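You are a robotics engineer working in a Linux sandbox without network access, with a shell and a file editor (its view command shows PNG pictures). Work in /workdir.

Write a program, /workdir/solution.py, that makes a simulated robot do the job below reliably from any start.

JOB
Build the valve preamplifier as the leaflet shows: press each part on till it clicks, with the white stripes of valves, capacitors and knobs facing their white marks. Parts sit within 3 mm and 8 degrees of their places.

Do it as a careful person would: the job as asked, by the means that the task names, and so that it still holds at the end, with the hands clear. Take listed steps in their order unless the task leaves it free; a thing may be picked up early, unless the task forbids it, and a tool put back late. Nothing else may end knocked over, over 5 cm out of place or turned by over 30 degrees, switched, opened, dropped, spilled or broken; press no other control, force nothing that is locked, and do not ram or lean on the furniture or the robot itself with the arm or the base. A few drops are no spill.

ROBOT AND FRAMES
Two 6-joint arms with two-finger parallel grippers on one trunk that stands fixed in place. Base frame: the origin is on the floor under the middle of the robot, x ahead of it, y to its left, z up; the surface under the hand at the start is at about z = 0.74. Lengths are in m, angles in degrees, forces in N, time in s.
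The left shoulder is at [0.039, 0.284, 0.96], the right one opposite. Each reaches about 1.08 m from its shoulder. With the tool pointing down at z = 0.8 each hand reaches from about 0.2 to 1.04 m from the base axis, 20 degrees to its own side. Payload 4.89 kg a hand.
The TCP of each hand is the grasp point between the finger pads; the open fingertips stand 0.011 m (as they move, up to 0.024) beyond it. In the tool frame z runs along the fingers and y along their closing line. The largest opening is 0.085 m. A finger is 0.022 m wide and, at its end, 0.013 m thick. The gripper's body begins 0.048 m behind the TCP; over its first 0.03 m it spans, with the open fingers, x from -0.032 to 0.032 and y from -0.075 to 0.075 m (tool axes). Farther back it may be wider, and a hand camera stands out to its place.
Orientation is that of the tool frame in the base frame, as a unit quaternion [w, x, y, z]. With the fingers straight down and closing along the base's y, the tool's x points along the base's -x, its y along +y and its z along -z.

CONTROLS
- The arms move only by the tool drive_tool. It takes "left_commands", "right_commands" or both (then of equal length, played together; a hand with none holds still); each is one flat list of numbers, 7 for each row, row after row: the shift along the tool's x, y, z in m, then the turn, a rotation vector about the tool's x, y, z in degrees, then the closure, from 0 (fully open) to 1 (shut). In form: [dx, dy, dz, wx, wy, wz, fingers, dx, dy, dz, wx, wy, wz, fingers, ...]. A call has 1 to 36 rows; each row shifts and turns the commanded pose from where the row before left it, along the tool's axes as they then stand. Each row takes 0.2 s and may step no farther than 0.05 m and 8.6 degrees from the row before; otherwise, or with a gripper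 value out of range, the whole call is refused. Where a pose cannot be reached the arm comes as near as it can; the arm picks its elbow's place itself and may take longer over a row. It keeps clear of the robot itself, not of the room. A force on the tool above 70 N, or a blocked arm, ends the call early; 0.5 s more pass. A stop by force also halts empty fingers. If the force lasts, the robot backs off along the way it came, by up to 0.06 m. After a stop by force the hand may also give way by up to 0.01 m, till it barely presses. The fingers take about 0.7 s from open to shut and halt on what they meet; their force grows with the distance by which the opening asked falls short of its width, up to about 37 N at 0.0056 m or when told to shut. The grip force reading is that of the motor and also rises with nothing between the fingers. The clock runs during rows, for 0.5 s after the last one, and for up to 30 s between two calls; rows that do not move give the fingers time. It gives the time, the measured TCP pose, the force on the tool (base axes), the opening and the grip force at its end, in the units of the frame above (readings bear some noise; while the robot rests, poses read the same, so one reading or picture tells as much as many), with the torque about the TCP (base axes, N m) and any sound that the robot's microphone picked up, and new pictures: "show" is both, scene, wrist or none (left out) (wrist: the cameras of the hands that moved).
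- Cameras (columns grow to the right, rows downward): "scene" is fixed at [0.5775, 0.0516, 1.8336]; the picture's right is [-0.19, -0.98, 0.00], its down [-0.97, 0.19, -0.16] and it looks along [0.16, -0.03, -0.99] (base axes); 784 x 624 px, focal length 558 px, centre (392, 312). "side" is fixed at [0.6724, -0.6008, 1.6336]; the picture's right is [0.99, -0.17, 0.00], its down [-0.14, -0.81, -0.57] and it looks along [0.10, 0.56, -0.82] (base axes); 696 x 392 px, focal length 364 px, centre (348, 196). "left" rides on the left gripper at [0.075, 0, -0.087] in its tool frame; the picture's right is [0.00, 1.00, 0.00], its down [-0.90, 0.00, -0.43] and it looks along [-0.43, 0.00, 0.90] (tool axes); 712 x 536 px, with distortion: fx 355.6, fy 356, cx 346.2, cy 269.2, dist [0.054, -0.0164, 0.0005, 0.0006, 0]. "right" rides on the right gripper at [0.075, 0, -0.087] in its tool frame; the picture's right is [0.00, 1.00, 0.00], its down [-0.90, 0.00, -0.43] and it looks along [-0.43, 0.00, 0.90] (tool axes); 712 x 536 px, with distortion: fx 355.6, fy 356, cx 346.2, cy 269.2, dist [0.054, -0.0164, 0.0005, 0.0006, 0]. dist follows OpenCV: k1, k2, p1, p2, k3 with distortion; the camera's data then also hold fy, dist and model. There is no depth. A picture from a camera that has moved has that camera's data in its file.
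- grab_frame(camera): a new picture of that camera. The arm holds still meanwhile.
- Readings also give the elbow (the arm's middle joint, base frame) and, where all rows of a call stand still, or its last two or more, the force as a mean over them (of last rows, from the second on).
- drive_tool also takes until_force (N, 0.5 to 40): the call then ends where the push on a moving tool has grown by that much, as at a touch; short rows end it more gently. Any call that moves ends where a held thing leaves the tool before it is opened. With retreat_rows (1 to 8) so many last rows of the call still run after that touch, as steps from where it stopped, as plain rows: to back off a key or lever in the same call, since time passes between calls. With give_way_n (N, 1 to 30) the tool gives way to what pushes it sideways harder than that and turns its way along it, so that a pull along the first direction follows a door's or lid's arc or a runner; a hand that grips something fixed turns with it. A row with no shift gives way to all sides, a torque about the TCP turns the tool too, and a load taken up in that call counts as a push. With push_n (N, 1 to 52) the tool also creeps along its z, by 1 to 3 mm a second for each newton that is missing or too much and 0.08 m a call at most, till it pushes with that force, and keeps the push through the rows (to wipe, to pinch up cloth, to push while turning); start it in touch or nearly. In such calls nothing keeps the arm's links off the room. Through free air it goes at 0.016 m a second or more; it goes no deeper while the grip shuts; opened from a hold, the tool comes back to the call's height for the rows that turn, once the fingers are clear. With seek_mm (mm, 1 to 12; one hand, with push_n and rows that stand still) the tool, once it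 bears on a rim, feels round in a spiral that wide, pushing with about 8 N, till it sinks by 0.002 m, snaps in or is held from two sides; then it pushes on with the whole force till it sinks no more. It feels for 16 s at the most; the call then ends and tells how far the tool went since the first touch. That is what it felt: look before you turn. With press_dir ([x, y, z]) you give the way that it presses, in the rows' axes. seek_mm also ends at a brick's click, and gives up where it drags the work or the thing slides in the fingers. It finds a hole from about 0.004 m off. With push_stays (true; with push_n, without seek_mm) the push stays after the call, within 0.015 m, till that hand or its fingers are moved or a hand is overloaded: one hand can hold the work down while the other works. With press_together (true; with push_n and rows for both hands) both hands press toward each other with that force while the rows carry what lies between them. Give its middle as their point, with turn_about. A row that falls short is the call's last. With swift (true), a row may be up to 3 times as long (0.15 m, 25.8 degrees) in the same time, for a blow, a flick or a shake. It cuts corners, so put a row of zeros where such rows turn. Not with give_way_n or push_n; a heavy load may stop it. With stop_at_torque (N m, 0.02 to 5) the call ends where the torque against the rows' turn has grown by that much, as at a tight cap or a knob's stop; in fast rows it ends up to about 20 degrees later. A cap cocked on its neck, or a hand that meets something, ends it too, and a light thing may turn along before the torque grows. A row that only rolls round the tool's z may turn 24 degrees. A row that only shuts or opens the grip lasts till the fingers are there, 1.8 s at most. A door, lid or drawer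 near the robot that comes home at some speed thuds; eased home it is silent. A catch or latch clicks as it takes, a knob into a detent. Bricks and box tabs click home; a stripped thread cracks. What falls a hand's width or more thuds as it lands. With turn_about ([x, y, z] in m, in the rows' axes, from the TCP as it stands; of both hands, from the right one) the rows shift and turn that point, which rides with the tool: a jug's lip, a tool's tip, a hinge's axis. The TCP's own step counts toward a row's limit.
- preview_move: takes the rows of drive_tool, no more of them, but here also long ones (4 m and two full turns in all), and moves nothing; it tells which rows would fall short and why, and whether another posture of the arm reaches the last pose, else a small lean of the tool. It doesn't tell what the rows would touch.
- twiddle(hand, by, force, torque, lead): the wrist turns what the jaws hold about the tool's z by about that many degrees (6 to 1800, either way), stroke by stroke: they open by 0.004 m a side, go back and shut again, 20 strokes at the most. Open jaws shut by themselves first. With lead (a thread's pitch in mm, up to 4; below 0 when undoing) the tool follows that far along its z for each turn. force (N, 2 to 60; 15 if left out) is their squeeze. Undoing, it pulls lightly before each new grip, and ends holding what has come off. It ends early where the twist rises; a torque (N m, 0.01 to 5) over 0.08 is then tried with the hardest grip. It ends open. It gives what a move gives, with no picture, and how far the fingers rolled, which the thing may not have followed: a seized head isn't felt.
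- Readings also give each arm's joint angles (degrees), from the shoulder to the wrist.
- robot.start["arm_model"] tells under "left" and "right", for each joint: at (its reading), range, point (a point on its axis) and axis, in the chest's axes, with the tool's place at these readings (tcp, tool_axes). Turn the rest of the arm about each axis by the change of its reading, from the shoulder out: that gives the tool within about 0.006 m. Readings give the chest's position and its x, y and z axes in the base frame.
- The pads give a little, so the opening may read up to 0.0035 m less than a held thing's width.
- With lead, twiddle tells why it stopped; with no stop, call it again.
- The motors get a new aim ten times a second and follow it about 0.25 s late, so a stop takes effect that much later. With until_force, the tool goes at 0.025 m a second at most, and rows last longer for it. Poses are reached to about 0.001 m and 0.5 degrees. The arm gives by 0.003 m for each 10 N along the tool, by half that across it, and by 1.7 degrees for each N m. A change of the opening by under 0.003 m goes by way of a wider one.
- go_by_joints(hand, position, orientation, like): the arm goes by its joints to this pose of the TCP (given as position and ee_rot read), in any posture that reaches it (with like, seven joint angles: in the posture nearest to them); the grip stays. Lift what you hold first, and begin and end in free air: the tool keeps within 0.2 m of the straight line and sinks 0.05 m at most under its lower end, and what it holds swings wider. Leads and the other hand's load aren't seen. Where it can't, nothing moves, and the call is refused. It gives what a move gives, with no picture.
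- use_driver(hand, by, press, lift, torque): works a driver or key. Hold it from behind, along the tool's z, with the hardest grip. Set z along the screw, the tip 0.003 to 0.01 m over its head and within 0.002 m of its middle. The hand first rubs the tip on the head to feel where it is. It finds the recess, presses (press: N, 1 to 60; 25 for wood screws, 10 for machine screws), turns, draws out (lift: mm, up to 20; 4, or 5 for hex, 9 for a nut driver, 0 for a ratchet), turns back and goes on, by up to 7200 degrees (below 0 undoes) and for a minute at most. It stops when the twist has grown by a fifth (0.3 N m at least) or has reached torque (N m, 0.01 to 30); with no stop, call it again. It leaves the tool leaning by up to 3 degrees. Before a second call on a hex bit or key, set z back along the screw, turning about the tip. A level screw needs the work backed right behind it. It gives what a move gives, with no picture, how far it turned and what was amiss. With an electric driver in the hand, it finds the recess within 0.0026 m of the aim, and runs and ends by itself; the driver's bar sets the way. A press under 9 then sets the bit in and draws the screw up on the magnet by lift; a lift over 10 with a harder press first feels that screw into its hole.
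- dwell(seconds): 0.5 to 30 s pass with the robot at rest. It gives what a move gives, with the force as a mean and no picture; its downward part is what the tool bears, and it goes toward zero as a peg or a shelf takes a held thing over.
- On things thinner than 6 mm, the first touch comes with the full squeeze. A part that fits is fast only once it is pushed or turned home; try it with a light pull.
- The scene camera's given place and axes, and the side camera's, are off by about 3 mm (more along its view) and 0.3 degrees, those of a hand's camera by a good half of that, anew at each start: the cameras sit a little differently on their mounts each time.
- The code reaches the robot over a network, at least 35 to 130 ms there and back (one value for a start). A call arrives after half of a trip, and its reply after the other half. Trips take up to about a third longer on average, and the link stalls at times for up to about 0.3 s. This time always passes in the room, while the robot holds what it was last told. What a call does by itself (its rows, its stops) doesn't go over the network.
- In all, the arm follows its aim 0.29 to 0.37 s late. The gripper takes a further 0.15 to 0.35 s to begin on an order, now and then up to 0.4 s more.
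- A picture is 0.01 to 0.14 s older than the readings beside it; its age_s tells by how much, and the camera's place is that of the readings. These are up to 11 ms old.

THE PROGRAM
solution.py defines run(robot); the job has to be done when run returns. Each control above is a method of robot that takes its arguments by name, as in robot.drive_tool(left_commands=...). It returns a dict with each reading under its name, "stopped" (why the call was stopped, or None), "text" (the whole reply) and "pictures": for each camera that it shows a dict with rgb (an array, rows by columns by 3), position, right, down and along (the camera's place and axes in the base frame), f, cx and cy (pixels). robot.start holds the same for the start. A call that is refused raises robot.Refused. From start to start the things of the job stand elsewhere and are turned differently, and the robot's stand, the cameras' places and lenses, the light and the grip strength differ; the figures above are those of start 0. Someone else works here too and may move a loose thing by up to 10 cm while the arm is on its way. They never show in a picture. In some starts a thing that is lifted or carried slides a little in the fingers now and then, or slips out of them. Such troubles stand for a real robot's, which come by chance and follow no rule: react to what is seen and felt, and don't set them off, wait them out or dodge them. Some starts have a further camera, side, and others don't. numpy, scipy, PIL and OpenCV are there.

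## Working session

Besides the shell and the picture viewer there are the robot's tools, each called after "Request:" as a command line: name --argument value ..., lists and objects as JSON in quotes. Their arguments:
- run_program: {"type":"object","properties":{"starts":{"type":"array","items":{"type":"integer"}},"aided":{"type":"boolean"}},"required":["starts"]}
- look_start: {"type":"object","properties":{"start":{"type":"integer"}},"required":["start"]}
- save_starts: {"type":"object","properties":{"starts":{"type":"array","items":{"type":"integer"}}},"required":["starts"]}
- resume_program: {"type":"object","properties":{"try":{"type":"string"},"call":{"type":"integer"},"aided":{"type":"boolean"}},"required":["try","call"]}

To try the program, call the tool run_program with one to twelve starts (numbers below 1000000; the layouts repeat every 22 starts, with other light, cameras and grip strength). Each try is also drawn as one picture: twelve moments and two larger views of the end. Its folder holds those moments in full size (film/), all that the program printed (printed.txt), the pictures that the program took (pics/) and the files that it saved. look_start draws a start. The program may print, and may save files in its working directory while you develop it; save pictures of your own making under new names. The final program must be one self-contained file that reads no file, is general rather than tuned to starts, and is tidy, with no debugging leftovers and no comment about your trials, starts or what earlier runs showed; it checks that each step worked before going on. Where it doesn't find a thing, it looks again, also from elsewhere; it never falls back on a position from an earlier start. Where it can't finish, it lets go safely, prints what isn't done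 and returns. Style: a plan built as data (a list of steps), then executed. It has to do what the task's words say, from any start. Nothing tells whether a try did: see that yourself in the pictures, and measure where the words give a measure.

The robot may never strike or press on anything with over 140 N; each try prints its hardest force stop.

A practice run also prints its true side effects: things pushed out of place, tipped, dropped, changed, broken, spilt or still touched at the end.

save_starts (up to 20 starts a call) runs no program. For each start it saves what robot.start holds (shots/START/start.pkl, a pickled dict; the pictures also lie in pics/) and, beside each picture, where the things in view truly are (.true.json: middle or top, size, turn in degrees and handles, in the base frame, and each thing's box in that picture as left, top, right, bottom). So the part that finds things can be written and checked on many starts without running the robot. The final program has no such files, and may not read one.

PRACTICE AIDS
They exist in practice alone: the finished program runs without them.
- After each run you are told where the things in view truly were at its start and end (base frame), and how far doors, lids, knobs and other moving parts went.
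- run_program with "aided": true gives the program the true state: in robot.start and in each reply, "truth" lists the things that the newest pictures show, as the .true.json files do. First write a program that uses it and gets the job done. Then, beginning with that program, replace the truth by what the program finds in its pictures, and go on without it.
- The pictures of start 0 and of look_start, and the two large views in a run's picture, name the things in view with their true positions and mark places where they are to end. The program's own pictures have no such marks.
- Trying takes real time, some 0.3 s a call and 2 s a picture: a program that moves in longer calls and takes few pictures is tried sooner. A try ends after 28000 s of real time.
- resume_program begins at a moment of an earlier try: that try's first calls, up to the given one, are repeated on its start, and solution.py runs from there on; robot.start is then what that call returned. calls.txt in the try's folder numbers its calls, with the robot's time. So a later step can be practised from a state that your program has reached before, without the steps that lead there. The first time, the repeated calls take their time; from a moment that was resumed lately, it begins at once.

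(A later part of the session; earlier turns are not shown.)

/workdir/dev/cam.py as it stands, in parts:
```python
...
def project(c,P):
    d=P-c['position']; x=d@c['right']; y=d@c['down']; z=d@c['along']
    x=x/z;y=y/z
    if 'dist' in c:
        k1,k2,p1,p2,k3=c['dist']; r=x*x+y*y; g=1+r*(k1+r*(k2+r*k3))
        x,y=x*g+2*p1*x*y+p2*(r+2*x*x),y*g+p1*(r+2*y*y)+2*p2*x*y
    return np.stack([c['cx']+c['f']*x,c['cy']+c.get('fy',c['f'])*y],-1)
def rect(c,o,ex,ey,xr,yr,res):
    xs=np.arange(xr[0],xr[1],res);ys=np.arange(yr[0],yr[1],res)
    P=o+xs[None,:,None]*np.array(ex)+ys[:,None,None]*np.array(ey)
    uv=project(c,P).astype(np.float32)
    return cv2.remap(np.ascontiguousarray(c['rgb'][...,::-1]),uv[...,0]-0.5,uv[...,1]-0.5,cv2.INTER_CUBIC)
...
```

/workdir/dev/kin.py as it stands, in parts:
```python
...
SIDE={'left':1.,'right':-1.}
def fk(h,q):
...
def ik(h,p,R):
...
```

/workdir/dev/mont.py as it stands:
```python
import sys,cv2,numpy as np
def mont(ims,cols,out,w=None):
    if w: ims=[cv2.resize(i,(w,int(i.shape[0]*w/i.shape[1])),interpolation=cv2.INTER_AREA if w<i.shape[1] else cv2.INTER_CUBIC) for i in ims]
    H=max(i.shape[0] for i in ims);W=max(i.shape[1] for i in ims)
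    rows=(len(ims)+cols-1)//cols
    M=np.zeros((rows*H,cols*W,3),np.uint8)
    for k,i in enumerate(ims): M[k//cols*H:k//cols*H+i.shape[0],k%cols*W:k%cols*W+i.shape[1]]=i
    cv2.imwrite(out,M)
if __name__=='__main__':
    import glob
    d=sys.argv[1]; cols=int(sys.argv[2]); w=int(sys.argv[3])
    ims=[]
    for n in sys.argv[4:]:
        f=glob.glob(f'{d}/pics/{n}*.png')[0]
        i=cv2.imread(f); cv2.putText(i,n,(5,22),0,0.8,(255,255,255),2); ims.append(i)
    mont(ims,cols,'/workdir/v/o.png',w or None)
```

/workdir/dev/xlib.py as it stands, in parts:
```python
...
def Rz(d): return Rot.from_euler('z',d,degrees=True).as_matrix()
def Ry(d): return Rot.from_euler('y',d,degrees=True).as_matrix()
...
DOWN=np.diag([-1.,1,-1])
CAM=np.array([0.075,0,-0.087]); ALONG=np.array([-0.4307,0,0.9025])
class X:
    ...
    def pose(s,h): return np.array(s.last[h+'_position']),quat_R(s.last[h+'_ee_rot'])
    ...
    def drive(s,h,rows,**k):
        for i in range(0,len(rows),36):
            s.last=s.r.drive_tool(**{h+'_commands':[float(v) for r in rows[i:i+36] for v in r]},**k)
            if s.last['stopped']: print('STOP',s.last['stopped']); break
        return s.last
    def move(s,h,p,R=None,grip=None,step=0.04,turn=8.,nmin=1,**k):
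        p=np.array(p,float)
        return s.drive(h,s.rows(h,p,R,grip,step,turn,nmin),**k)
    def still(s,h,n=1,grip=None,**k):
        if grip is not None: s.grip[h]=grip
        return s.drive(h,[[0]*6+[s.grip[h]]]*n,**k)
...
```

View /workdir/v/o.png

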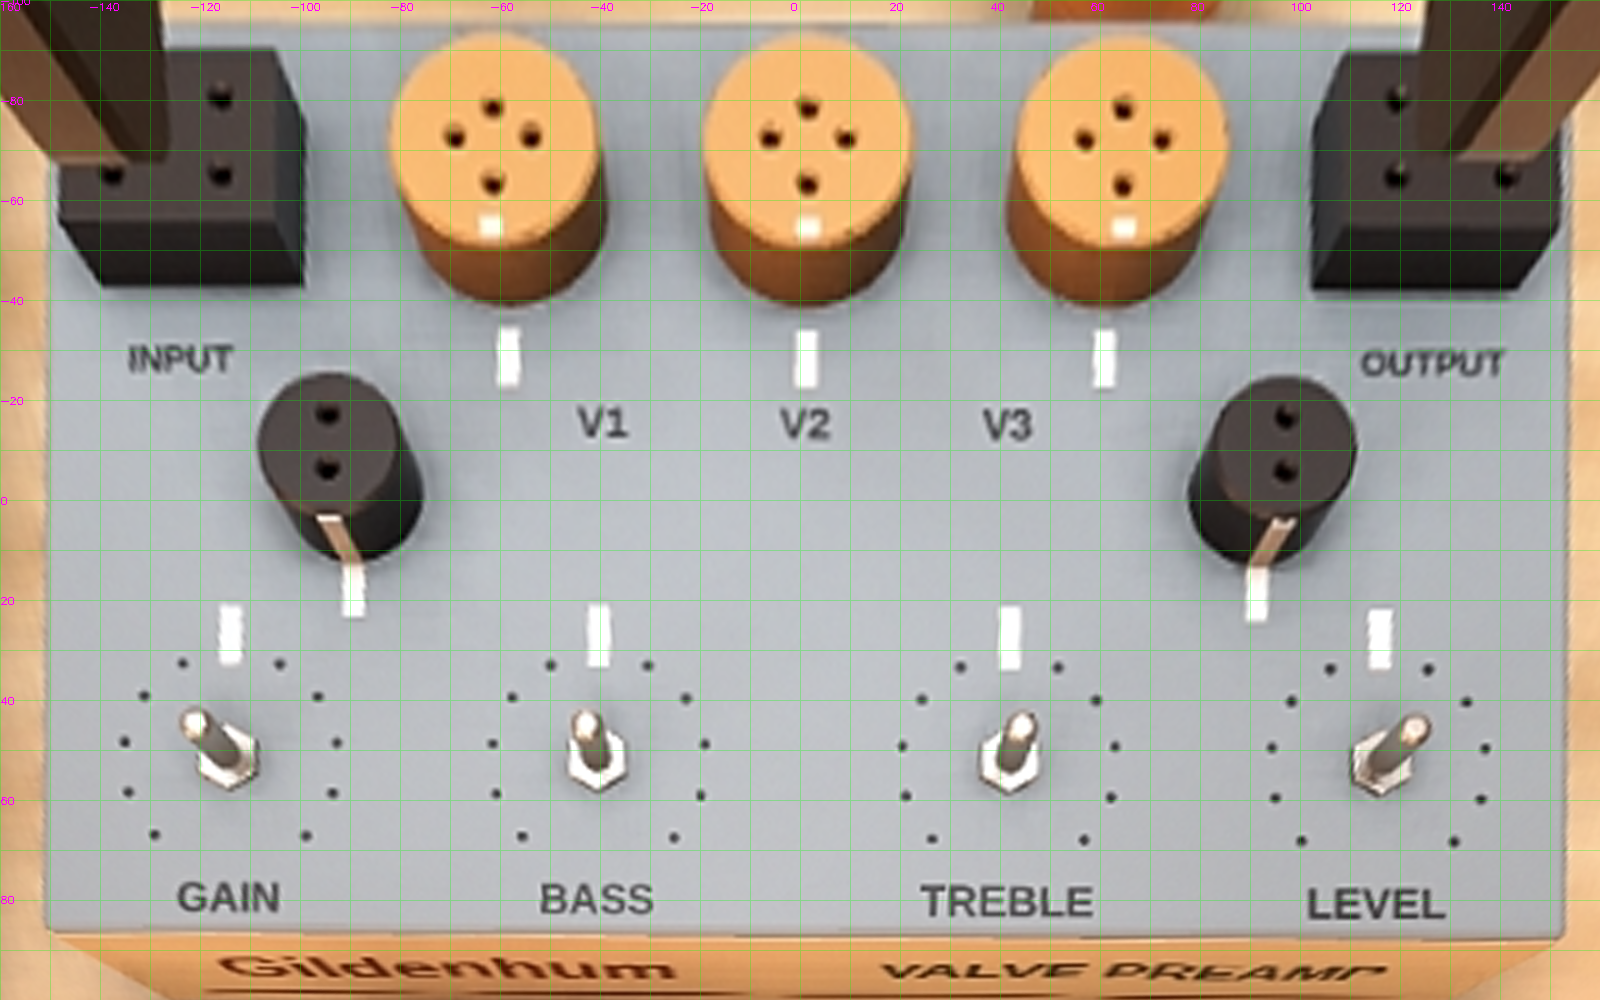

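```bash
cd /workdir; cat > dev/ba0.py <<'E'
import sys;sys.path.insert(0,'dev')
from cam import *; from xlib import *; from mont import mont
from scipy.optimize import least_squares
D=[d for d in pickle.load(open('runs/004_start0/d.pkl','rb')) if d[0]=='ch'][:10]
F=[]
for sx in (-.112,-.040,.040,.112):
    for a in (-135,-108,-81,-54,-27,27,54,81,108,135): F.append(('dot',sx+.021*np.sin(np.radians(a)),-.055+.021*np.cos(np.radians(a)),.0545))
    F.append(('mark',sx,-.031,.0545))
for sx in (-.058,0,.058):
    F.append(('mark',sx,.024,.0545))
    for dx,dy in ((.007,0),(-.007,0),(0,.007),(0,-.007)): F.append(('hole',sx+dx,.055+dy,.067))
for s in (-1,1):
    for dy in (-.005,.005): F.append(('hole',s*.088,-.003+dy,.067))
    for dx in (-.01,.01):
        for dy in (-.007,.007): F.append(('hole',s*.118+dx,.055+dy,.067))
X0=np.array([f[1:] for f in F])
def cams(m,p):
    q=dict(p); B=np.stack([p['right'],p['down'],p['along']],1); q['position']=p['position']+B@m[:3]; B=B@Rot.from_rotvec(m[3:6]).as_matrix()
    q['right'],q['down'],q['along']=B.T; q['f']=p['f']*(1+m[6]);q['fy']=p['fy']*(1+m[6]); return q
ch=np.array([0.809,-0.053,-90.]); m=np.zeros(7); X=X0.copy()
def W(ch,X): return X@Rz(ch[2]).T+[ch[0],ch[1],0.74]
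for it in range(4):
    obs=[]
    for v,(t,p,l) in enumerate(D):
        c=cams(m,p); R=Rz(ch[2])
        for k,f in enumerate(F):
            P=W(ch,X[k]); uv=project(c,P)
            if not(8<uv[0]<704 and 8<uv[1]<528) or (uv[1]>315 and not 225<uv[0]<465) or uv[1]>505: continue
            r={'dot':.004,'hole':.0042,'mark':.009}[f[0]]; res=.0002
            im=rect(c,P,R[:,0],R[:,1],(-r,r+1e-9),(-r,r+1e-9),res); g=im.mean(-1) if f[0]!='hole' else im.max(-1).astype(float)
            bg=np.median(g); d=(g-bg) if f[0]=='mark' else bg-g
            if d.max()<(20 if f[0]!='hole' else 12): continue
            n,lab,st,cen=cv2.connectedComponentsWithStats((d>0.5*d.max()).astype(np.uint8))
            j=1+np.argmax(st[1:,4]); a=st[j,4]*.04
            if st[j,0]==0 or st[j,1]==0 or st[j,0]+st[j,2]==g.shape[1] or st[j,1]+st[j,3]==g.shape[0]: continue
            if not {'dot':1.5<a<7,'hole':4<a<20,'mark':30<a<60}[f[0]]: continue
            o=cen[j]*res-r; obs.append((v,k,*project(c,P+R[:,0]*o[0]+R[:,1]*o[1]),a))
    obs=np.array(obs); vi=obs[:,0].astype(int);ki=obs[:,1].astype(int)
    def res(z):
        m=z[:7];ch=z[7:10];X=z[10:].reshape(-1,3); out=np.zeros((len(obs),2))
        for v in range(len(D)): out[vi==v]=project(cams(m,D[v][1]),W(ch,X[ki[vi==v]]))-obs[vi==v,2:4]
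        return np.r_[out.ravel(),(X-X0).ravel()*30,m[6]*(1e4 if it<3 else 1)]
    s=least_squares(res,np.r_[m,ch,X.ravel()],loss='soft_l1',f_scale=.3,x_scale=np.r_[[1e-3]*9,.1,[1e-3]*X.size]); m=s.x[:7];ch=s.x[7:10];X=s.x[10:].reshape(-1,3)
    r=s.fun[:2*len(obs)].reshape(-1,2)
    print(len(obs),np.median(np.abs(r)),m[:3]*1e3,np.degrees(m[3:6]),m[6],ch)
print([np.round(np.median(r[vi==v],0),2) for v in range(len(D)) if (vi==v).any()])
for k,f in enumerate(F):
    if f[0]!='dot': print(f[0],np.round(X[k]*1e3,2),(ki==k).sum(),np.round(np.median(obs[ki==k,4]),1))
for i in range(4):
    d=X[i*11:i*11+10]*1e3; A=np.c_[2*d[:,:2],np.ones(10)]; s=np.linalg.lstsq(A,(d[:,:2]**2).sum(1),rcond=None)[0]
    print(s[:2].round(2),np.sqrt(s[2]+s[:2]@s[:2]).round(2),d[:,2].mean().round(2),np.degrees(np.arctan2(*(d[:,:2]-s[:2]).T)).round(1))
pickle.dump((m,ch),open('dev/cal0.pkl','wb'))
E
python3 dev/ba0.py
```

```text
466 0.16370750702303383 [0.20799958 0.57394045 1.07018839] [0.25088074 0.09165689 0.16364203] -1.8749950813099496e-06 [ 8.08228306e-01 -5.21145809e-02 -9.03894709e+01]
523 0.17184113581740235 [0.2868919  0.60450101 1.04045038] [0.24795572 0.07079315 0.17062154] -7.459900241607635e-07 [ 8.08062810e-01 -5.20411115e-02 -9.04372787e+01]
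529 0.17472662194657573 [0.28690323 0.61022577 1.03411098] [0.24993772 0.07049008 0.17173968] -5.034769868771173e-07 [ 8.08063488e-01 -5.20394010e-02 -9.04374890e+01]
530 0.17571772222839854 [0.28499956 0.62254731 1.07089512] [0.25221165 0.07079978 0.17280195] -0.0002657425413817444 [ 8.08062186e-01 -5.20401684e-02 -9.04370921e+01]
[array([0.28, 0.05]), array([-0.1 ,  0.05]), array([-0.16, -0.02]), array([0., 0.]), array([ 0.25, -0.28]), array([-0.15, -0.37]), array([0.29, 0.15]), array([0.17, 0.49]), array([-0.23, -0.12]), array([-0.54, -0.1 ])]
mark [-111.94  -29.89   55.27] 9 44.8
mark [-40.09 -29.95  55.4 ] 10 44.9
mark [ 39.87 -30.02  55.37] 9 45.9
mark [112.1  -29.83  55.16] 6 46.3
mark [-57.97  24.15  55.37] 10 42.6
hole [-50.92  53.57  68.4 ] 7 8.2
hole [-64.85  53.57  68.23] 8 8.0
hole [-57.9   59.12  68.36] 7 8.2
hole [-57.89  45.09  68.22] 8 8.1
mark [-0.06 24.1  55.31] 8 43.0
hole [ 6.9  53.54 68.55] 8 7.6
hole [-7.08 53.58 68.56] 9 7.6
hole [-0.07 59.03 68.58] 8 7.7
hole [-0.1  45.09 68.5 ] 8 8.1
mark [57.91 24.   55.42] 7 42.8
hole [64.96 53.5  68.49] 6 7.1
hole [50.96 53.45 68.54] 6 6.6
hole [57.8  58.86 68.65] 6 6.9
hole [57.8  44.87 68.65] 6 6.7
hole [-88.08  -7.41  68.51] 9 9.8
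hole [-88.09   2.56  68.55] 9 9.5
hole [-127.92   46.62   68.69] 7 14.0
hole [-127.92   60.63   68.77] 7 15.0
hole [-107.86   46.57   68.37] 7 14.0
hole [-107.85   60.58   68.35] 8 12.3
hole [88.   -7.19 68.2 ] 5 6.1
hole [88.03  2.74 68.14] 5 5.8
hole [107.82  46.81  68.38] 4 6.6
hole [107.63  60.52  68.51] 4 7.4
hole [128.03  46.72  68.23] 4 6.4
hole [127.17  60.11  68.84] 4 7.3
[-111.96  -54.21] 20.97 54.94 [-134.8 -107.7  -80.7  -53.9  -26.9   27.1   54.1   80.9  108.   135. ]
[-40.02 -54.27] 20.97 54.99 [-134.8 -107.9  -80.8  -54.   -26.9   26.9   53.9   80.8  108.   134.9]
[ 39.89 -54.34] 20.98 55.05 [-134.9 -107.9  -80.7  -53.9  -27.    26.9   54.1   80.8  108.   134.8]
[112.24 -54.3 ] 21.13 54.7 [-134.9 -108.   -81.   -54.5  -26.9   27.    54.2   80.9  107.7  134.4]
```

```bash
cd /workdir; python3 - <<'E'
import sys;sys.path.insert(0,'dev')
from cam import *; from xlib import *; from mont import mont
for s in range(40):
    d=pickle.load(open(f'shots/{s}/start.pkl','rb')); o=[]
    for c in ('left','right','scene'):
        im=d['pictures'][c]['rgb']; g=cv2.cvtColor(im,7).astype(np.float32)
        G=lambda s: cv2.magnitude(cv2.Sobel(cv2.GaussianBlur(g,(0,0),s),5,1,0),cv2.Sobel(cv2.GaussianBlur(g,(0,0),s),5,0,1))
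        a=G(.4);b=G(2); m=b>np.percentile(b,99)
        br=im.reshape(-1,3)[g.ravel()>np.percentile(g,75)]
        o.append('%.2f n%.1f %s'%(np.percentile(a[m],90)/np.median(b[m]),np.median(np.abs(g-cv2.blur(g,(3,3))))*1.5,np.median(br,0).astype(int)))
    print(s,' | '.join(o),d['pictures']['left']['cx'],d['pictures']['right']['dist'][0])
E
```

```text
0 3.20 n1.0 [198 154 114] | 2.25 n0.8 [202 159 118] | 3.60 n1.2 [220 177 132] 346.2 0.054
1 3.29 n1.0 [157 117  77] | 3.19 n1.0 [170 134  95] | 4.39 n1.0 [169 129  89] 346.2 0.054
2 2.87 n0.8 [158 122  81] | 3.15 n0.8 [139 102  66] | 3.55 n1.0 [188 146 103] 346.2 0.054
3 2.99 n1.0 [209 151 104] | 3.28 n1.2 [247 183 127] | 3.58 n1.2 [249 187 135] 346.2 0.054
4 2.75 n1.0 [190 143  95] | 2.76 n0.8 [164 124  85] | 3.69 n1.0 [180 140 101] 346.2 0.054
5 3.50 n1.0 [206 150  98] | 3.30 n0.8 [164 122  79] | 3.94 n1.2 [169 131  87] 346.2 0.054
6 2.81 n0.8 [194 140  92] | 2.94 n1.0 [199 144  97] | 3.31 n1.0 [198 145  97] 346.2 0.054
7 3.19 n1.0 [192 146  96] | 2.30 n0.8 [172 135  93] | 4.37 n1.2 [195 153 108] 346.2 0.054
8 3.19 n1.0 [226 174 119] | 3.30 n1.0 [183 140 100] | 3.86 n1.2 [218 181 135] 346.2 0.054
9 2.47 n0.8 [166 137  95] | 3.13 n0.8 [155 110  72] | 3.65 n1.0 [173 133  90] 346.2 0.054
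10 2.37 n0.8 [217 158 107] | 3.00 n1.0 [208 154 103] | 3.64 n1.0 [209 157 112] 346.2 0.054
11 2.33 n0.8 [207 152 100] | 2.48 n0.8 [191 142  95] | 3.43 n1.0 [207 156 108] 346.2 0.054
12 3.08 n1.0 [196 151 105] | 2.89 n0.8 [183 134  91] | 3.55 n1.0 [203 157 115] 346.2 0.054
13 2.86 n0.8 [183 137  91] | 2.18 n0.8 [153 109  75] | 3.69 n1.0 [156 121  88] 346.2 0.054
14 3.25 n1.0 [188 141 100] | 3.04 n1.0 [195 156 115] | 4.73 n1.0 [180 154 122] 346.2 0.054
15 2.40 n0.8 [206 154 105] | 2.88 n1.0 [200 157 109] | 3.37 n1.0 [192 147 104] 346.2 0.054
16 2.97 n1.0 [203 154 106] | 2.94 n0.8 [192 155 113] | 4.31 n1.3 [229 183 137] 346.2 0.054
17 2.77 n0.8 [164 118  76] | 2.89 n0.8 [171 126  84] | 4.20 n1.0 [160 118  81] 346.2 0.054
18 2.25 n0.8 [168 128  87] | 2.95 n0.8 [177 133  88] | 3.37 n0.8 [163 118  79] 346.2 0.054
19 2.62 n0.8 [205 155 104] | 3.17 n0.8 [175 138  95] | 3.58 n1.0 [203 155 110] 346.2 0.054
20 3.12 n1.0 [190 141  92] | 3.17 n0.8 [173 132  86] | 3.38 n1.2 [230 174 124] 346.2 0.054
21 2.76 n1.0 [241 184 125] | 2.65 n0.8 [214 162 109] | 3.50 n1.0 [215 169 121] 346.2 0.054
22 2.78 n0.8 [194 146 101] | 2.48 n0.8 [212 159 110] | 4.35 n1.2 [195 154 112] 346.2 0.054
23 2.82 n0.8 [211 168 120] | 2.64 n0.8 [222 175 126] | 4.18 n1.3 [228 197 150] 346.2 0.054
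24 2.57 n0.8 [160 124  88] | 3.11 n1.0 [190 143 103] | 4.51 n1.2 [188 149 112] 346.2 0.054
25 2.65 n1.0 [195 152 106] | 3.14 n0.8 [158 130  95] | 3.38 n1.0 [200 154 111] 346.2 0.054
26 2.55 n0.8 [179 136  91] | 3.43 n0.8 [162 125  84] | 3.55 n1.0 [183 145 102] 346.2 0.054
27 2.76 n0.8 [205 154 102] | 2.66 n0.8 [220 173 122] | 4.16 n1.2 [222 166 117] 346.2 0.054
28 2.52 n0.8 [191 152 105] | 2.61 n0.8 [186 147 102] | 3.53 n1.0 [186 140  98] 346.2 0.054
29 2.18 n1.0 [255 212 157] | 2.49 n0.8 [206 154 113] | 3.28 n1.0 [227 177 132] 346.2 0.054
30 3.12 n1.0 [165 126  87] | 3.24 n0.8 [163 125  91] | 3.69 n0.8 [199 145 103] 346.2 0.054
31 2.92 n0.8 [160 116  76] | 3.31 n0.8 [153 112  78] | 3.96 n1.0 [180 135  94] 346.2 0.054
32 2.97 n0.8 [181 131  84] | 3.47 n0.8 [135  98  65] | 4.27 n1.2 [194 153 107] 346.2 0.054
33 3.05 n0.8 [160 120  78] | 2.62 n0.8 [161 120  82] | 3.87 n1.2 [193 145  97] 346.2 0.054
34 2.35 n0.8 [201 138  90] | 2.87 n0.8 [176 138  99] | 4.12 n1.0 [192 153 113] 346.2 0.054
35 2.75 n0.8 [205 161 120] | 2.78 n1.0 [214 170 127] | 4.52 n1.2 [206 165 129] 346.2 0.054
36 2.90 n0.8 [172 128  84] | 3.13 n0.8 [175 130  86] | 3.64 n1.0 [188 140  95] 346.2 0.054
37 2.65 n1.0 [207 165 117] | 2.97 n0.8 [164 130  92] | 4.01 n1.2 [202 161 115] 346.2 0.054
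38 2.54 n0.8 [193 144  97] | 3.52 n1.0 [200 152 108] | 4.58 n1.0 [178 133  94] 346.2 0.054
39 2.71 n1.0 [195 155 111] | 3.28 n1.0 [178 138  95] | 4.01 n1.0 [176 140 105] 346.2 0.054
```

```bash
cd /workdir; cat > dev/xch.py <<'E'
import cv2
from scipy.optimize import least_squares
def project(c,P):
    d=P-c['position']; x=d@c['right']; y=d@c['down']; z=d@c['along']
    x=x/z;y=y/z
    if 'dist' in c:
        k1,k2,p1,p2,k3=c['dist']; r=x*x+y*y; g=1+r*(k1+r*(k2+r*k3))
        x,y=x*g+2*p1*x*y+p2*(r+2*x*x),y*g+p1*(r+2*y*y)+2*p2*x*y
    return np.stack([c['cx']+c['f']*x,c['cy']+c.get('fy',c['f'])*y],-1)
def rect(c,o,ex,ey,xr,yr,res):
    xs=np.arange(xr[0],xr[1],res);ys=np.arange(yr[0],yr[1],res)
    P=o+xs[None,:,None]*np.array(ex)+ys[:,None,None]*np.array(ey)
    uv=project(c,P).astype(np.float32)
    return cv2.remap(np.ascontiguousarray(c['rgb'][...,::-1]),uv[...,0]-0.5,uv[...,1]-0.5,cv2.INTER_CUBIC)
FE=[]
for sx in (-.112,-.040,.040,.112):
    for a in (-135,-108,-81,-54,-27,27,54,81,108,135): FE.append(('dot',sx+.021*np.sin(np.radians(a)),-.0539+.021*np.cos(np.radians(a)),.055))
    FE.append(('mark',sx,-.0296,.0553))
for sx in (-.058,0,.058):
    FE.append(('mark',sx,.0244,.0553))
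    for dx,dy in ((.007,0),(-.007,0),(0,.0055),(0,-.0085)): FE.append(('hole',sx+dx,.0539+dy,.0685))
X0=np.array([f[1:] for f in FE])
def cams(m,p):
    q=dict(p); B=np.stack([p['right'],p['down'],p['along']],1); q['position']=p['position']+B@m[:3]; B=B@Rot.from_rotvec(m[3:6]).as_matrix()
    q['right'],q['down'],q['along']=B.T; return q
def W(ch,X): return np.array(X)@Rz(ch[2]).T+[ch[0],ch[1],0.74]
def calib(views,ch,m=np.zeros(6),fixm=False):
    for it in range(3):
        obs=[]
        for v,p in enumerate(views):
            c=cams(m,p); R=Rz(ch[2])
            for k,f in enumerate(FE):
                P=W(ch,X0[k]); uv=project(c,P)
                if not(8<uv[0]<704 and 8<uv[1]<528) or (uv[1]>315 and not 225<uv[0]<465) or uv[1]>505: continue
                r={'dot':.0045,'hole':.0042,'mark':.009}[f[0]]; res=.0002
                im=rect(c,P,R[:,0],R[:,1],(-r,r+1e-9),(-r,r+1e-9),res); g=im.mean(-1) if f[0]!='hole' else im.max(-1).astype(float)
                bg=np.median(g); d=(g-bg) if f[0]=='mark' else bg-g
                if d.max()<15: continue
                n,lab,st,cen=cv2.connectedComponentsWithStats((d>0.5*d.max()).astype(np.uint8))
                j=1+np.argmax(st[1:,4]); a=st[j,4]*.04
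                if st[j,0]==0 or st[j,1]==0 or st[j,0]+st[j,2]==g.shape[1] or st[j,1]+st[j,3]==g.shape[0]: continue
                if not {'dot':1.5<a<9,'hole':4<a<20,'mark':30<a<60}[f[0]]: continue
                o=cen[j]*res-r; obs.append((v,k,*project(c,P+R[:,0]*o[0]+R[:,1]*o[1]),a))
        obs=np.array(obs); vi=obs[:,0].astype(int);ki=obs[:,1].astype(int); m0=m.copy()
        def resf(z):
            out=np.zeros((len(obs),2))
            for v in range(len(views)): out[vi==v]=project(cams(z[:6],views[v]),W(z[6:],X0[ki[vi==v]]))-obs[vi==v,2:4]
            return np.r_[out.ravel(),(z[:6]-m0)*1e6 if fixm else z[:6]*200]
        s=least_squares(resf,np.r_[m,ch],loss='soft_l1',f_scale=.3,x_scale=np.r_[[1e-3]*8,.1]); m=s.x[:6];ch=s.x[6:]
    print('calib',len(obs),np.median(np.abs(s.fun)).round(2),(m[:3]*1e3).round(2),np.degrees(m[3:]).round(2),ch.round(4))
    return m,ch
def qmove(x,h,p,R,grip=None,**k):
    p0,R0=x.pose(h); q0=ik(h,p0,R0); q1=ik(h,np.array(p,float),R)
    assert q1[2]>5,('unreachable',p,q1)
    n=int(np.ceil(max(np.abs(q1-q0).sum()/8,np.linalg.norm(p-p0)/.035,1)))
    P,RR=fk(h,q0+np.linspace(0,1,n+1)[:,None]*(q1-q0))
    if grip is not None: x.grip[h]=grip
    rows=[list(RR[i].T@(P[i+1]-P[i]))+list(Rot.from_matrix(RR[i].T@RR[i+1]).as_rotvec(degrees=True))+[x.grip[h]] for i in range(n)]
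    return x.drive(h,rows,**k)
def viewpose(t,R,d): return np.array(t)-R@ALONG*d-R@CAM
def clos(w): return float(np.clip(1-w/0.0853,0,1))
E
cat > dev/x3.py <<'E'
def run(robot):
    x=X(robot); D=[]; h='right'
    def snap(c,tag):
        r=x.snap(c); D.append((tag,r['pictures'][c],{k:v for k,v in x.last.items() if k not in('pictures','truth','text','arm_model')},r.get('truth'))); return r['pictures'][c]
    def pr(tag,ref=None):
        l=x.last; p=np.array(l[h+'_position'])
        print(tag,(p if ref is None else ((p-ref)*1e3).round(1)),l[h+'_width'],l[h+'_grasp_force'],l[h+'_contact_force'],l['stopped'],[(k,v) for k,v in l.items() if 'sound' in k or 'heard' in k])
    def find(name,near):
        return min((t for t in robot.start['truth'] if t['name']==name),key=lambda t:np.hypot(t['centre'][0]-near[0],t['centre'][1]-near[1]))
    def exact(p,R,n=2):
        for i in range(n):
            x.move(h,p,R)
    def show(tag,hand,other,pos):
        s=SIDE[other]; a=-75*s
        Rl=Rz(a)@DOWN@Ry(-64.5)
        qmove(x,hand,np.array(pos),Rz(a)@DOWN)
        cam=np.array(pos)+[0,0,-0.025]-Rz(a)@np.array([0.2,0,0]); qmove(x,other,cam-Rl@CAM,Rl)
        x.still(other); snap(other,tag+'_side0'); snap(hand,tag+'_own')
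        qmove(x,hand,np.array(pos),Rz(a+90*s)@DOWN); x.still(other); snap(other,tag+'_side90')
        qmove(x,hand,np.array(pos),Rz(a+180*s)@DOWN@Ry(-50)); x.still(other); snap(other,tag+'_under')
        qmove(x,hand,np.array(pos),DOWN)
        qmove(x,other,np.array([0.55,0.35*s,1.05]),DOWN)
    c=find('preamp chassis',(0,0)); ch=np.array([c['centre'][0],c['centre'][1],c['yaw']])
    V=[]
    for yaw,tilt,d,loc in ((0,-5,.24,(0,0)),(110,0,.22,(0.05,-.02)),(-120,0,.22,(0.05,-.02))):
        R=Rz(yaw)@DOWN@Ry(tilt); qmove(x,h,viewpose(W(ch,[*loc,.055]),R,d),R); x.still(h); V.append(snap(h,'cal'))
    m,ch=calib(V,ch)
    t=find('valve',(0.65,-0.05)); print(t)
    gy=(t['yaw']+90+180)%360-180   # camera on the stripe's side
    Rg=Rz(gy)@DOWN; p=np.array([*t['centre'][:2],0.74+0.050])
    qmove(x,h,p+[0,0,.1],Rg,grip=clos(.05))
    for i in range(3): pr('corr',p+[0,0,.1]); x.move(h,p+[0,0,.1],Rg)
    snap(h,'pre_valve')
    x.move(h,p,Rg); pr('down',p); x.move(h,p,Rg); pr('down',p); pg,Rg=x.pose(h)
    x.still(h,grip=1.); pr('shut',p); print(x.last['text'][:1500])
    x.move(h,p+[0,0,.15],Rg); pr('lifted')
    show('valve',h,'left',[0.66,-0.05,0.98])
    Rt=Rz(ch[2]+90)@DOWN
    goal=W(ch,[0,.0539,.0685-.011+.050])
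    qmove(x,h,goal+[0,0,.06],Rt); snap(h,'valve_above')
    for dx,dy,dyaw in ((0,0,0),(1,0,0),(2,0,0),(-1,0,0),(-2,0,0),(0,1,0),(0,2,0),(0,3,0),(0,-2,0),(0,0,8),(0,0,16)):
        g=goal+[dx*1e-3,dy*1e-3,0]; R=Rz(dyaw)@Rt
        exact(g+[0,0,.014],R); pr('above %s'%((dx,dy,dyaw),),goal)
        x.move(h,g+[0,0,.004],R,step=.002,until_force=3); pr('   touch',goal)
        x.move(h,x.pose(h)[0]+[0,0,.012],None); pr('   up',goal)
    exact(goal+[0,0,.014],Rt)
    for z in (10,8,6,4,2,1,0,-1,-2,-3,-4,-5,-6):
        x.move(h,goal+[0,0,z*1e-3],Rt); pr('push %d'%z,goal)
        if 'click' in x.last['text']: print(x.last['text'][-400:]); print(x.last.keys())
    snap(h,'valve_in')
    x.still(h,grip=clos(.045)); x.move(h,goal+[0,0,.1],Rt); snap(h,'valve_done')
    pickle.dump((D,m,ch),open('d.pkl','wb'))
E
cat dev/xlib.py dev/kin.py dev/xch.py dev/x3.py > solution.py
```

```text
(no output)
```

Request:
run_program --starts '[8]' --aided true

```text
start 8: the program ran to its end; ended at 140 s after 96 calls; force stops 0; side effects: none; picture: runs/005_start8/film.png
truly, at the start (base frame, m): preamp chassis middle [0.785, -0.156, 0.774], turned -88.0 degrees; valve middle [0.65, -0.054, 0.78], turned -111.0 degrees; valve shield middle [0.719, -0.393, 0.774], turned 39.0 degrees; valve middle [1.012, 0.004, 0.78], turned -111.0 degrees; valve shield middle [0.909, -0.476, 0.774], turned -72.0 degrees; valve middle [0.75, 0.305, 0.78], turned 26.0 degrees; valve shield middle [0.855, -0.364, 0.774], turned 54.0 degrees; transformer middle [0.927, 0.265, 0.774], turned -170.0 degrees; transformer middle [0.985, -0.123, 0.774], turned -65.0 degrees; capacitor middle [0.774, 0.27, 0.754], turned -101.0 degrees; capacitor middle [0.783, 0.23, 0.754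], turned 75.0 degrees; large knob middle [0.665, -0.481, 0.75], turned 90.0 degrees; small knob middle [0.647, -0.391, 0.75], turned 147.0 degrees; small knob middle [0.638, -0.202, 0.75], turned -96.0 degrees; large knob middle [0.927, -0.232, 0.75], turned 89.0 degrees; valve board middle [0.81, 0.12, 0.748], turned -90.0 degrees
truly, at the end (base frame, m): preamp chassis middle [0.785, -0.156, 0.774], turned -88.0 degrees; valve middle [0.837, -0.154, 0.838], turned -88.0 degrees; valve shield middle [0.719, -0.393, 0.774], turned 39.0 degrees; valve middle [1.012, 0.004, 0.78], turned -111.0 degrees; valve shield middle [0.909, -0.476, 0.774], turned -72.0 degrees; valve middle [0.75, 0.305, 0.78], turned 26.0 degrees; valve shield middle [0.855, -0.364, 0.774], turned 54.0 degrees; transformer middle [0.927, 0.265, 0.774], turned -170.0 degrees; transformer middle [0.985, -0.123, 0.774], turned -65.0 degrees; capacitor middle [0.774, 0.27, 0.754], turned -101.0 degrees; capacitor middle [0.783, 0.23, 0.754], turned 75.0 degrees; large knob middle [0.665, -0.481, 0.75], turned 90.0 degrees; small knob middle [0.647, -0.391, 0.75], turned 147.0 degrees; small knob middle [0.638, -0.202, 0.75], turned -96.0 degrees; large knob middle [0.927, -0.232, 0.75], turned 89.0 degrees; preamp leaflet middle [1.153, -0.115, 0.873], turned -92.0 degrees
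commanded pose now lies on the row's line, as far along as the tool got []
   up [-1.1  3.3 22.8] 0.0301 28.5 [-0.2, 0.0, -0.2] None []
above (0, -2, 0) [ 0.3 -2.  13.4] 0.0301 29.4 [0.1, -0.2, -0.5] None []
STOP stopped in row 4 (right hand): the force on the tool changed by as much as was asked; the commanded pose now lies on the row's line, as far along as the tool got
   touch [-0.8 -1.9 10.1] 0.0301 28.7 [0.1, 0.4, 0.6] stopped in row 4 (right hand): the force on the tool changed by as much as was asked; the commanded pose now lies on the row's line, as far along as the tool got []
   up [-1.8 -2.  22.5] 0.0301 29.1 [-0.3, 0.6, -0.7] None []
above (0, 0, 8) [-0.8 -0.  13.8] 0.0301 28.4 [0.5, -0.2, -1.1] None []
STOP stopped in row 5 (right hand): the force on the tool changed by as much as was asked; the commanded pose now lies on the row's line, as far along as the tool got
   touch [1.2 0.3 9.9] 0.0301 28.6 [0.7, 0.1, 0.5] stopped in row 5 (right hand): the force on the tool changed by as much as was asked; the commanded pose now lies on the row's line, as far along as the tool got []
   up [ 0.8  0.5 22.5] 0.0301 28.0 [0.0, 0.1, -0.5] None []
above (0, 0, 16) [-0.2 -0.  14.3] 0.0301 28.8 [-0.7, -0.4, -0.1] None []
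STOP stopped in row 6 (right hand): the force on the tool changed by as much as was asked; the commanded pose now lies on the row's line, as far along as the tool got
   touch [-0.1 -0.9 10.1] 0.0301 29.0 [0.6, -0.2, 0.8] stopped in row 6 (right hand): the force on the tool changed by as much as was asked; the commanded pose now lies on the row's line, as far along as the tool got []
   up [-0.3 -0.  21.8] 0.0301 28.3 [0.7, 0.2, -0.3] None []
push 10 [-0.3  0.3 10.1] 0.0301 28.5 [0.1, 0.6, 0.1] None []
push 8 [-0.   0.1  8.7] 0.0301 29.3 [-1.6, -0.2, -0.5] None []
push 6 [0.2 0.5 7.1] 0.0301 28.6 [-3.0, 1.8, 2.4] None []
push 4 [0.4 0.2 5.1] 0.0301 28.8 [-1.7, 1.4, 3.5] None []
push 2 [0.5 0.2 4.4] 0.0301 29.1 [-3.0, 2.0, 6.5] None []
push 1 [0.2 0.2 3.3] 0.0301 29.3 [-1.7, 1.1, 10.1] None []
push 0 [ 0.2  0.3 -0.7] 0.0301 29.1 [-0.9, 4.6, 9.2] None [('heard', 'snap')]
push -1 [ 0.4  0.4 -0.7] 0.0301 28.3 [-1.1, 3.7, 8.6] None []
push -2 [ 0.1  0.4 -0.8] 0.0301 28.5 [0.2, 5.3, 10.8] None []
push -3 [-0.2  0.2 -1. ] 0.0301 28.5 [-0.3, 5.6, 15.6] None []
push -4 [-0.2  0.2 -1.1] 0.0301 29.1 [-5.2, 4.2, 20.9] None []
push -5 [-0.4  0.1 -0.9] 0.0301 28.2 [-2.6, 6.8, 26.4] None []
push -6 [ 0.6  0.2 -8. ] 0.0301 28.4 [-1.3, 7.5, 24.2] None []
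```

```bash
cd /workdir; grep -v '^STOP' runs/005_start8/printed.txt | grep -v '^left_\|^chest\|  up' | sed 's/stopped in row.*//' | head -48 | cut -c1-160; python3 - <<'E'
import pickle,cv2,sys
sys.path.insert(0,'dev')
from mont import mont
D,m,ch=pickle.load(open('runs/005_start8/d.pkl','rb'))
I={t:p['rgb'][...,::-1] for t,p,_,_ in D}
mont([I[k][:,150:560] for k in ['valve_side0','valve_side90','valve_under','valve_own','pre_valve','valve_above','valve_in','valve_done']],4,'v/o.png')
E
```

```text
calib 163 0.07 [ 2.16  0.34 -2.35] [-0.23 -0.02 -0.02] [  0.7832  -0.1559 -87.8032]
{'name': 'valve', 'centre': [0.65, -0.054, 0.78], 'size': [0.03, 0.03, 0.081], 'yaw': -111.0, 'tilt': 0, 'foot_top_z': [0.74, 0.821]}
corr [ 0.9  0.9 -1.6] 0.0505 0.0 [-0.6, -1.0, 0.9] None []
corr [-0.1 -0.6  0.2] 0.0505 0.0 [0.6, -0.2, -0.7] None []
corr [-0.3  0.5  0.4] 0.0505 0.1 [-0.3, 0.4, -0.6] None []
down [0.3 0.5 0.5] 0.0505 0.0 [-0.4, -0.8, -0.1] None []
down [ 0.2  0.4 -0.4] 0.0505 0.0 [-1.3, -0.1, -0.4] None []
shut [ 0.1  0.4 -0.5] 0.0301 28.3 [0.1, -0.6, -0.6] None []
clock: 32.9
right_position: [0.6501, -0.0536, 0.7895]
right_ee_rot: [0.003, 0.18, 0.984, 0.001]
right_contact_force: [0.1, -0.6, -0.6]
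right_mean force: [-0.28, 0.18, 0.3]
right_wrist_torque: [-0.01, 0.0, 0.0]
right_width: 0.0301
right_grasp_force: 28.3
right_joint angles: [20.8, 40.9, 0.0, 88.7, 129.9, 90.1, 41.5]
right_elbow: [0.3201, -0.3156, 1.2795]
right joints allow a turn about the tool's z of: [130.0, -210.0]
lifted [ 0.6499 -0.0536  0.9391] 0.0301 29.3 [0.0, 0.4, -0.7] None []
above (0, 0, 0) [-0.  -1.1 14.1] 0.0301 28.9 [-0.1, 0.4, 0.1] None []
   touch [-0.3 -0.1  8.2] 0.0301 28.8 [0.3, 2.4, -0.1] 
above (1, 0, 0) [ 1.8 -0.  14.2] 0.0301 28.8 [-0.3, 0.0, -0.9] None []
   touch [-0.   0.3  7.1] 0.0301 29.1 [0.3, 2.2, -1.2] 
above (2, 0, 0) [ 2.4  0.3 13.3] 0.0301 29.2 [-0.2, -0.1, 0.3] None []
   touch [ 2.9 -0.5 10.3] 0.0301 28.6 [0.1, -0.1, 0.9] 
above (-1, 0, 0) [-1.5  0.3 14.7] 0.0301 28.9 [0.9, 0.3, -0.5] None []
   touch [-0.6  0.3  8.2] 0.0301 28.5 [0.6, -0.9, -0.1] 
above (-2, 0, 0) [-1.6  0.2 13.7] 0.0301 28.2 [-0.4, 0.3, -0.6] None []
   touch [-1.7  0.3  9.8] 0.0301 28.8 [-0.1, 0.5, -0.4] 
above (0, 1, 0) [ 0.5  0.6 14.1] 0.0301 29.1 [-0.9, -0.5, -0.9] None []
   touch [0.6 1.  9.5] 0.0301 29.0 [0.1, -0.5, -0.3] 
above (0, 2, 0) [ 0.2  2.1 14.6] 0.0301 28.7 [0.2, -0.1, -0.1] None []
   touch [-0.6  1.1  8.2] 0.0301 28.4 [-0.4, -2.4, -0.9] 
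above (0, 3, 0) [ 0.1  2.3 13.7] 0.0301 28.8 [0.3, 0.4, -0.5] None []
   touch [-0.1  3.3 10.2] 0.0301 28.8 [-0.1, 0.1, 0.5] 
above (0, -2, 0) [ 0.3 -2.  13.4] 0.0301 29.4 [0.1, -0.2, -0.5] None []
   touch [-0.8 -1.9 10.1] 0.0301 28.7 [0.1, 0.4, 0.6] 
above (0, 0, 8) [-0.8 -0.  13.8] 0.0301 28.4 [0.5, -0.2, -1.1] None []
   touch [1.2 0.3 9.9] 0.0301 28.6 [0.7, 0.1, 0.5] 
above (0, 0, 16) [-0.2 -0.  14.3] 0.0301 28.8 [-0.7, -0.4, -0.1] None []
   touch [-0.1 -0.9 10.1] 0.0301 29.0 [0.6, -0.2, 0.8] 
push 10 [-0.3  0.3 10.1] 0.0301 28.5 [0.1, 0.6, 0.1] None []
push 8 [-0.   0.1  8.7] 0.0301 29.3 [-1.6, -0.2, -0.5] None []
push 6 [0.2 0.5 7.1] 0.0301 28.6 [-3.0, 1.8, 2.4] None []
push 4 [0.4 0.2 5.1] 0.0301 28.8 [-1.7, 1.4, 3.5] None []
push 2 [0.5 0.2 4.4] 0.0301 29.1 [-3.0, 2.0, 6.5] None []
push 1 [0.2 0.2 3.3] 0.0301 29.3 [-1.7, 1.1, 10.1] None []
```

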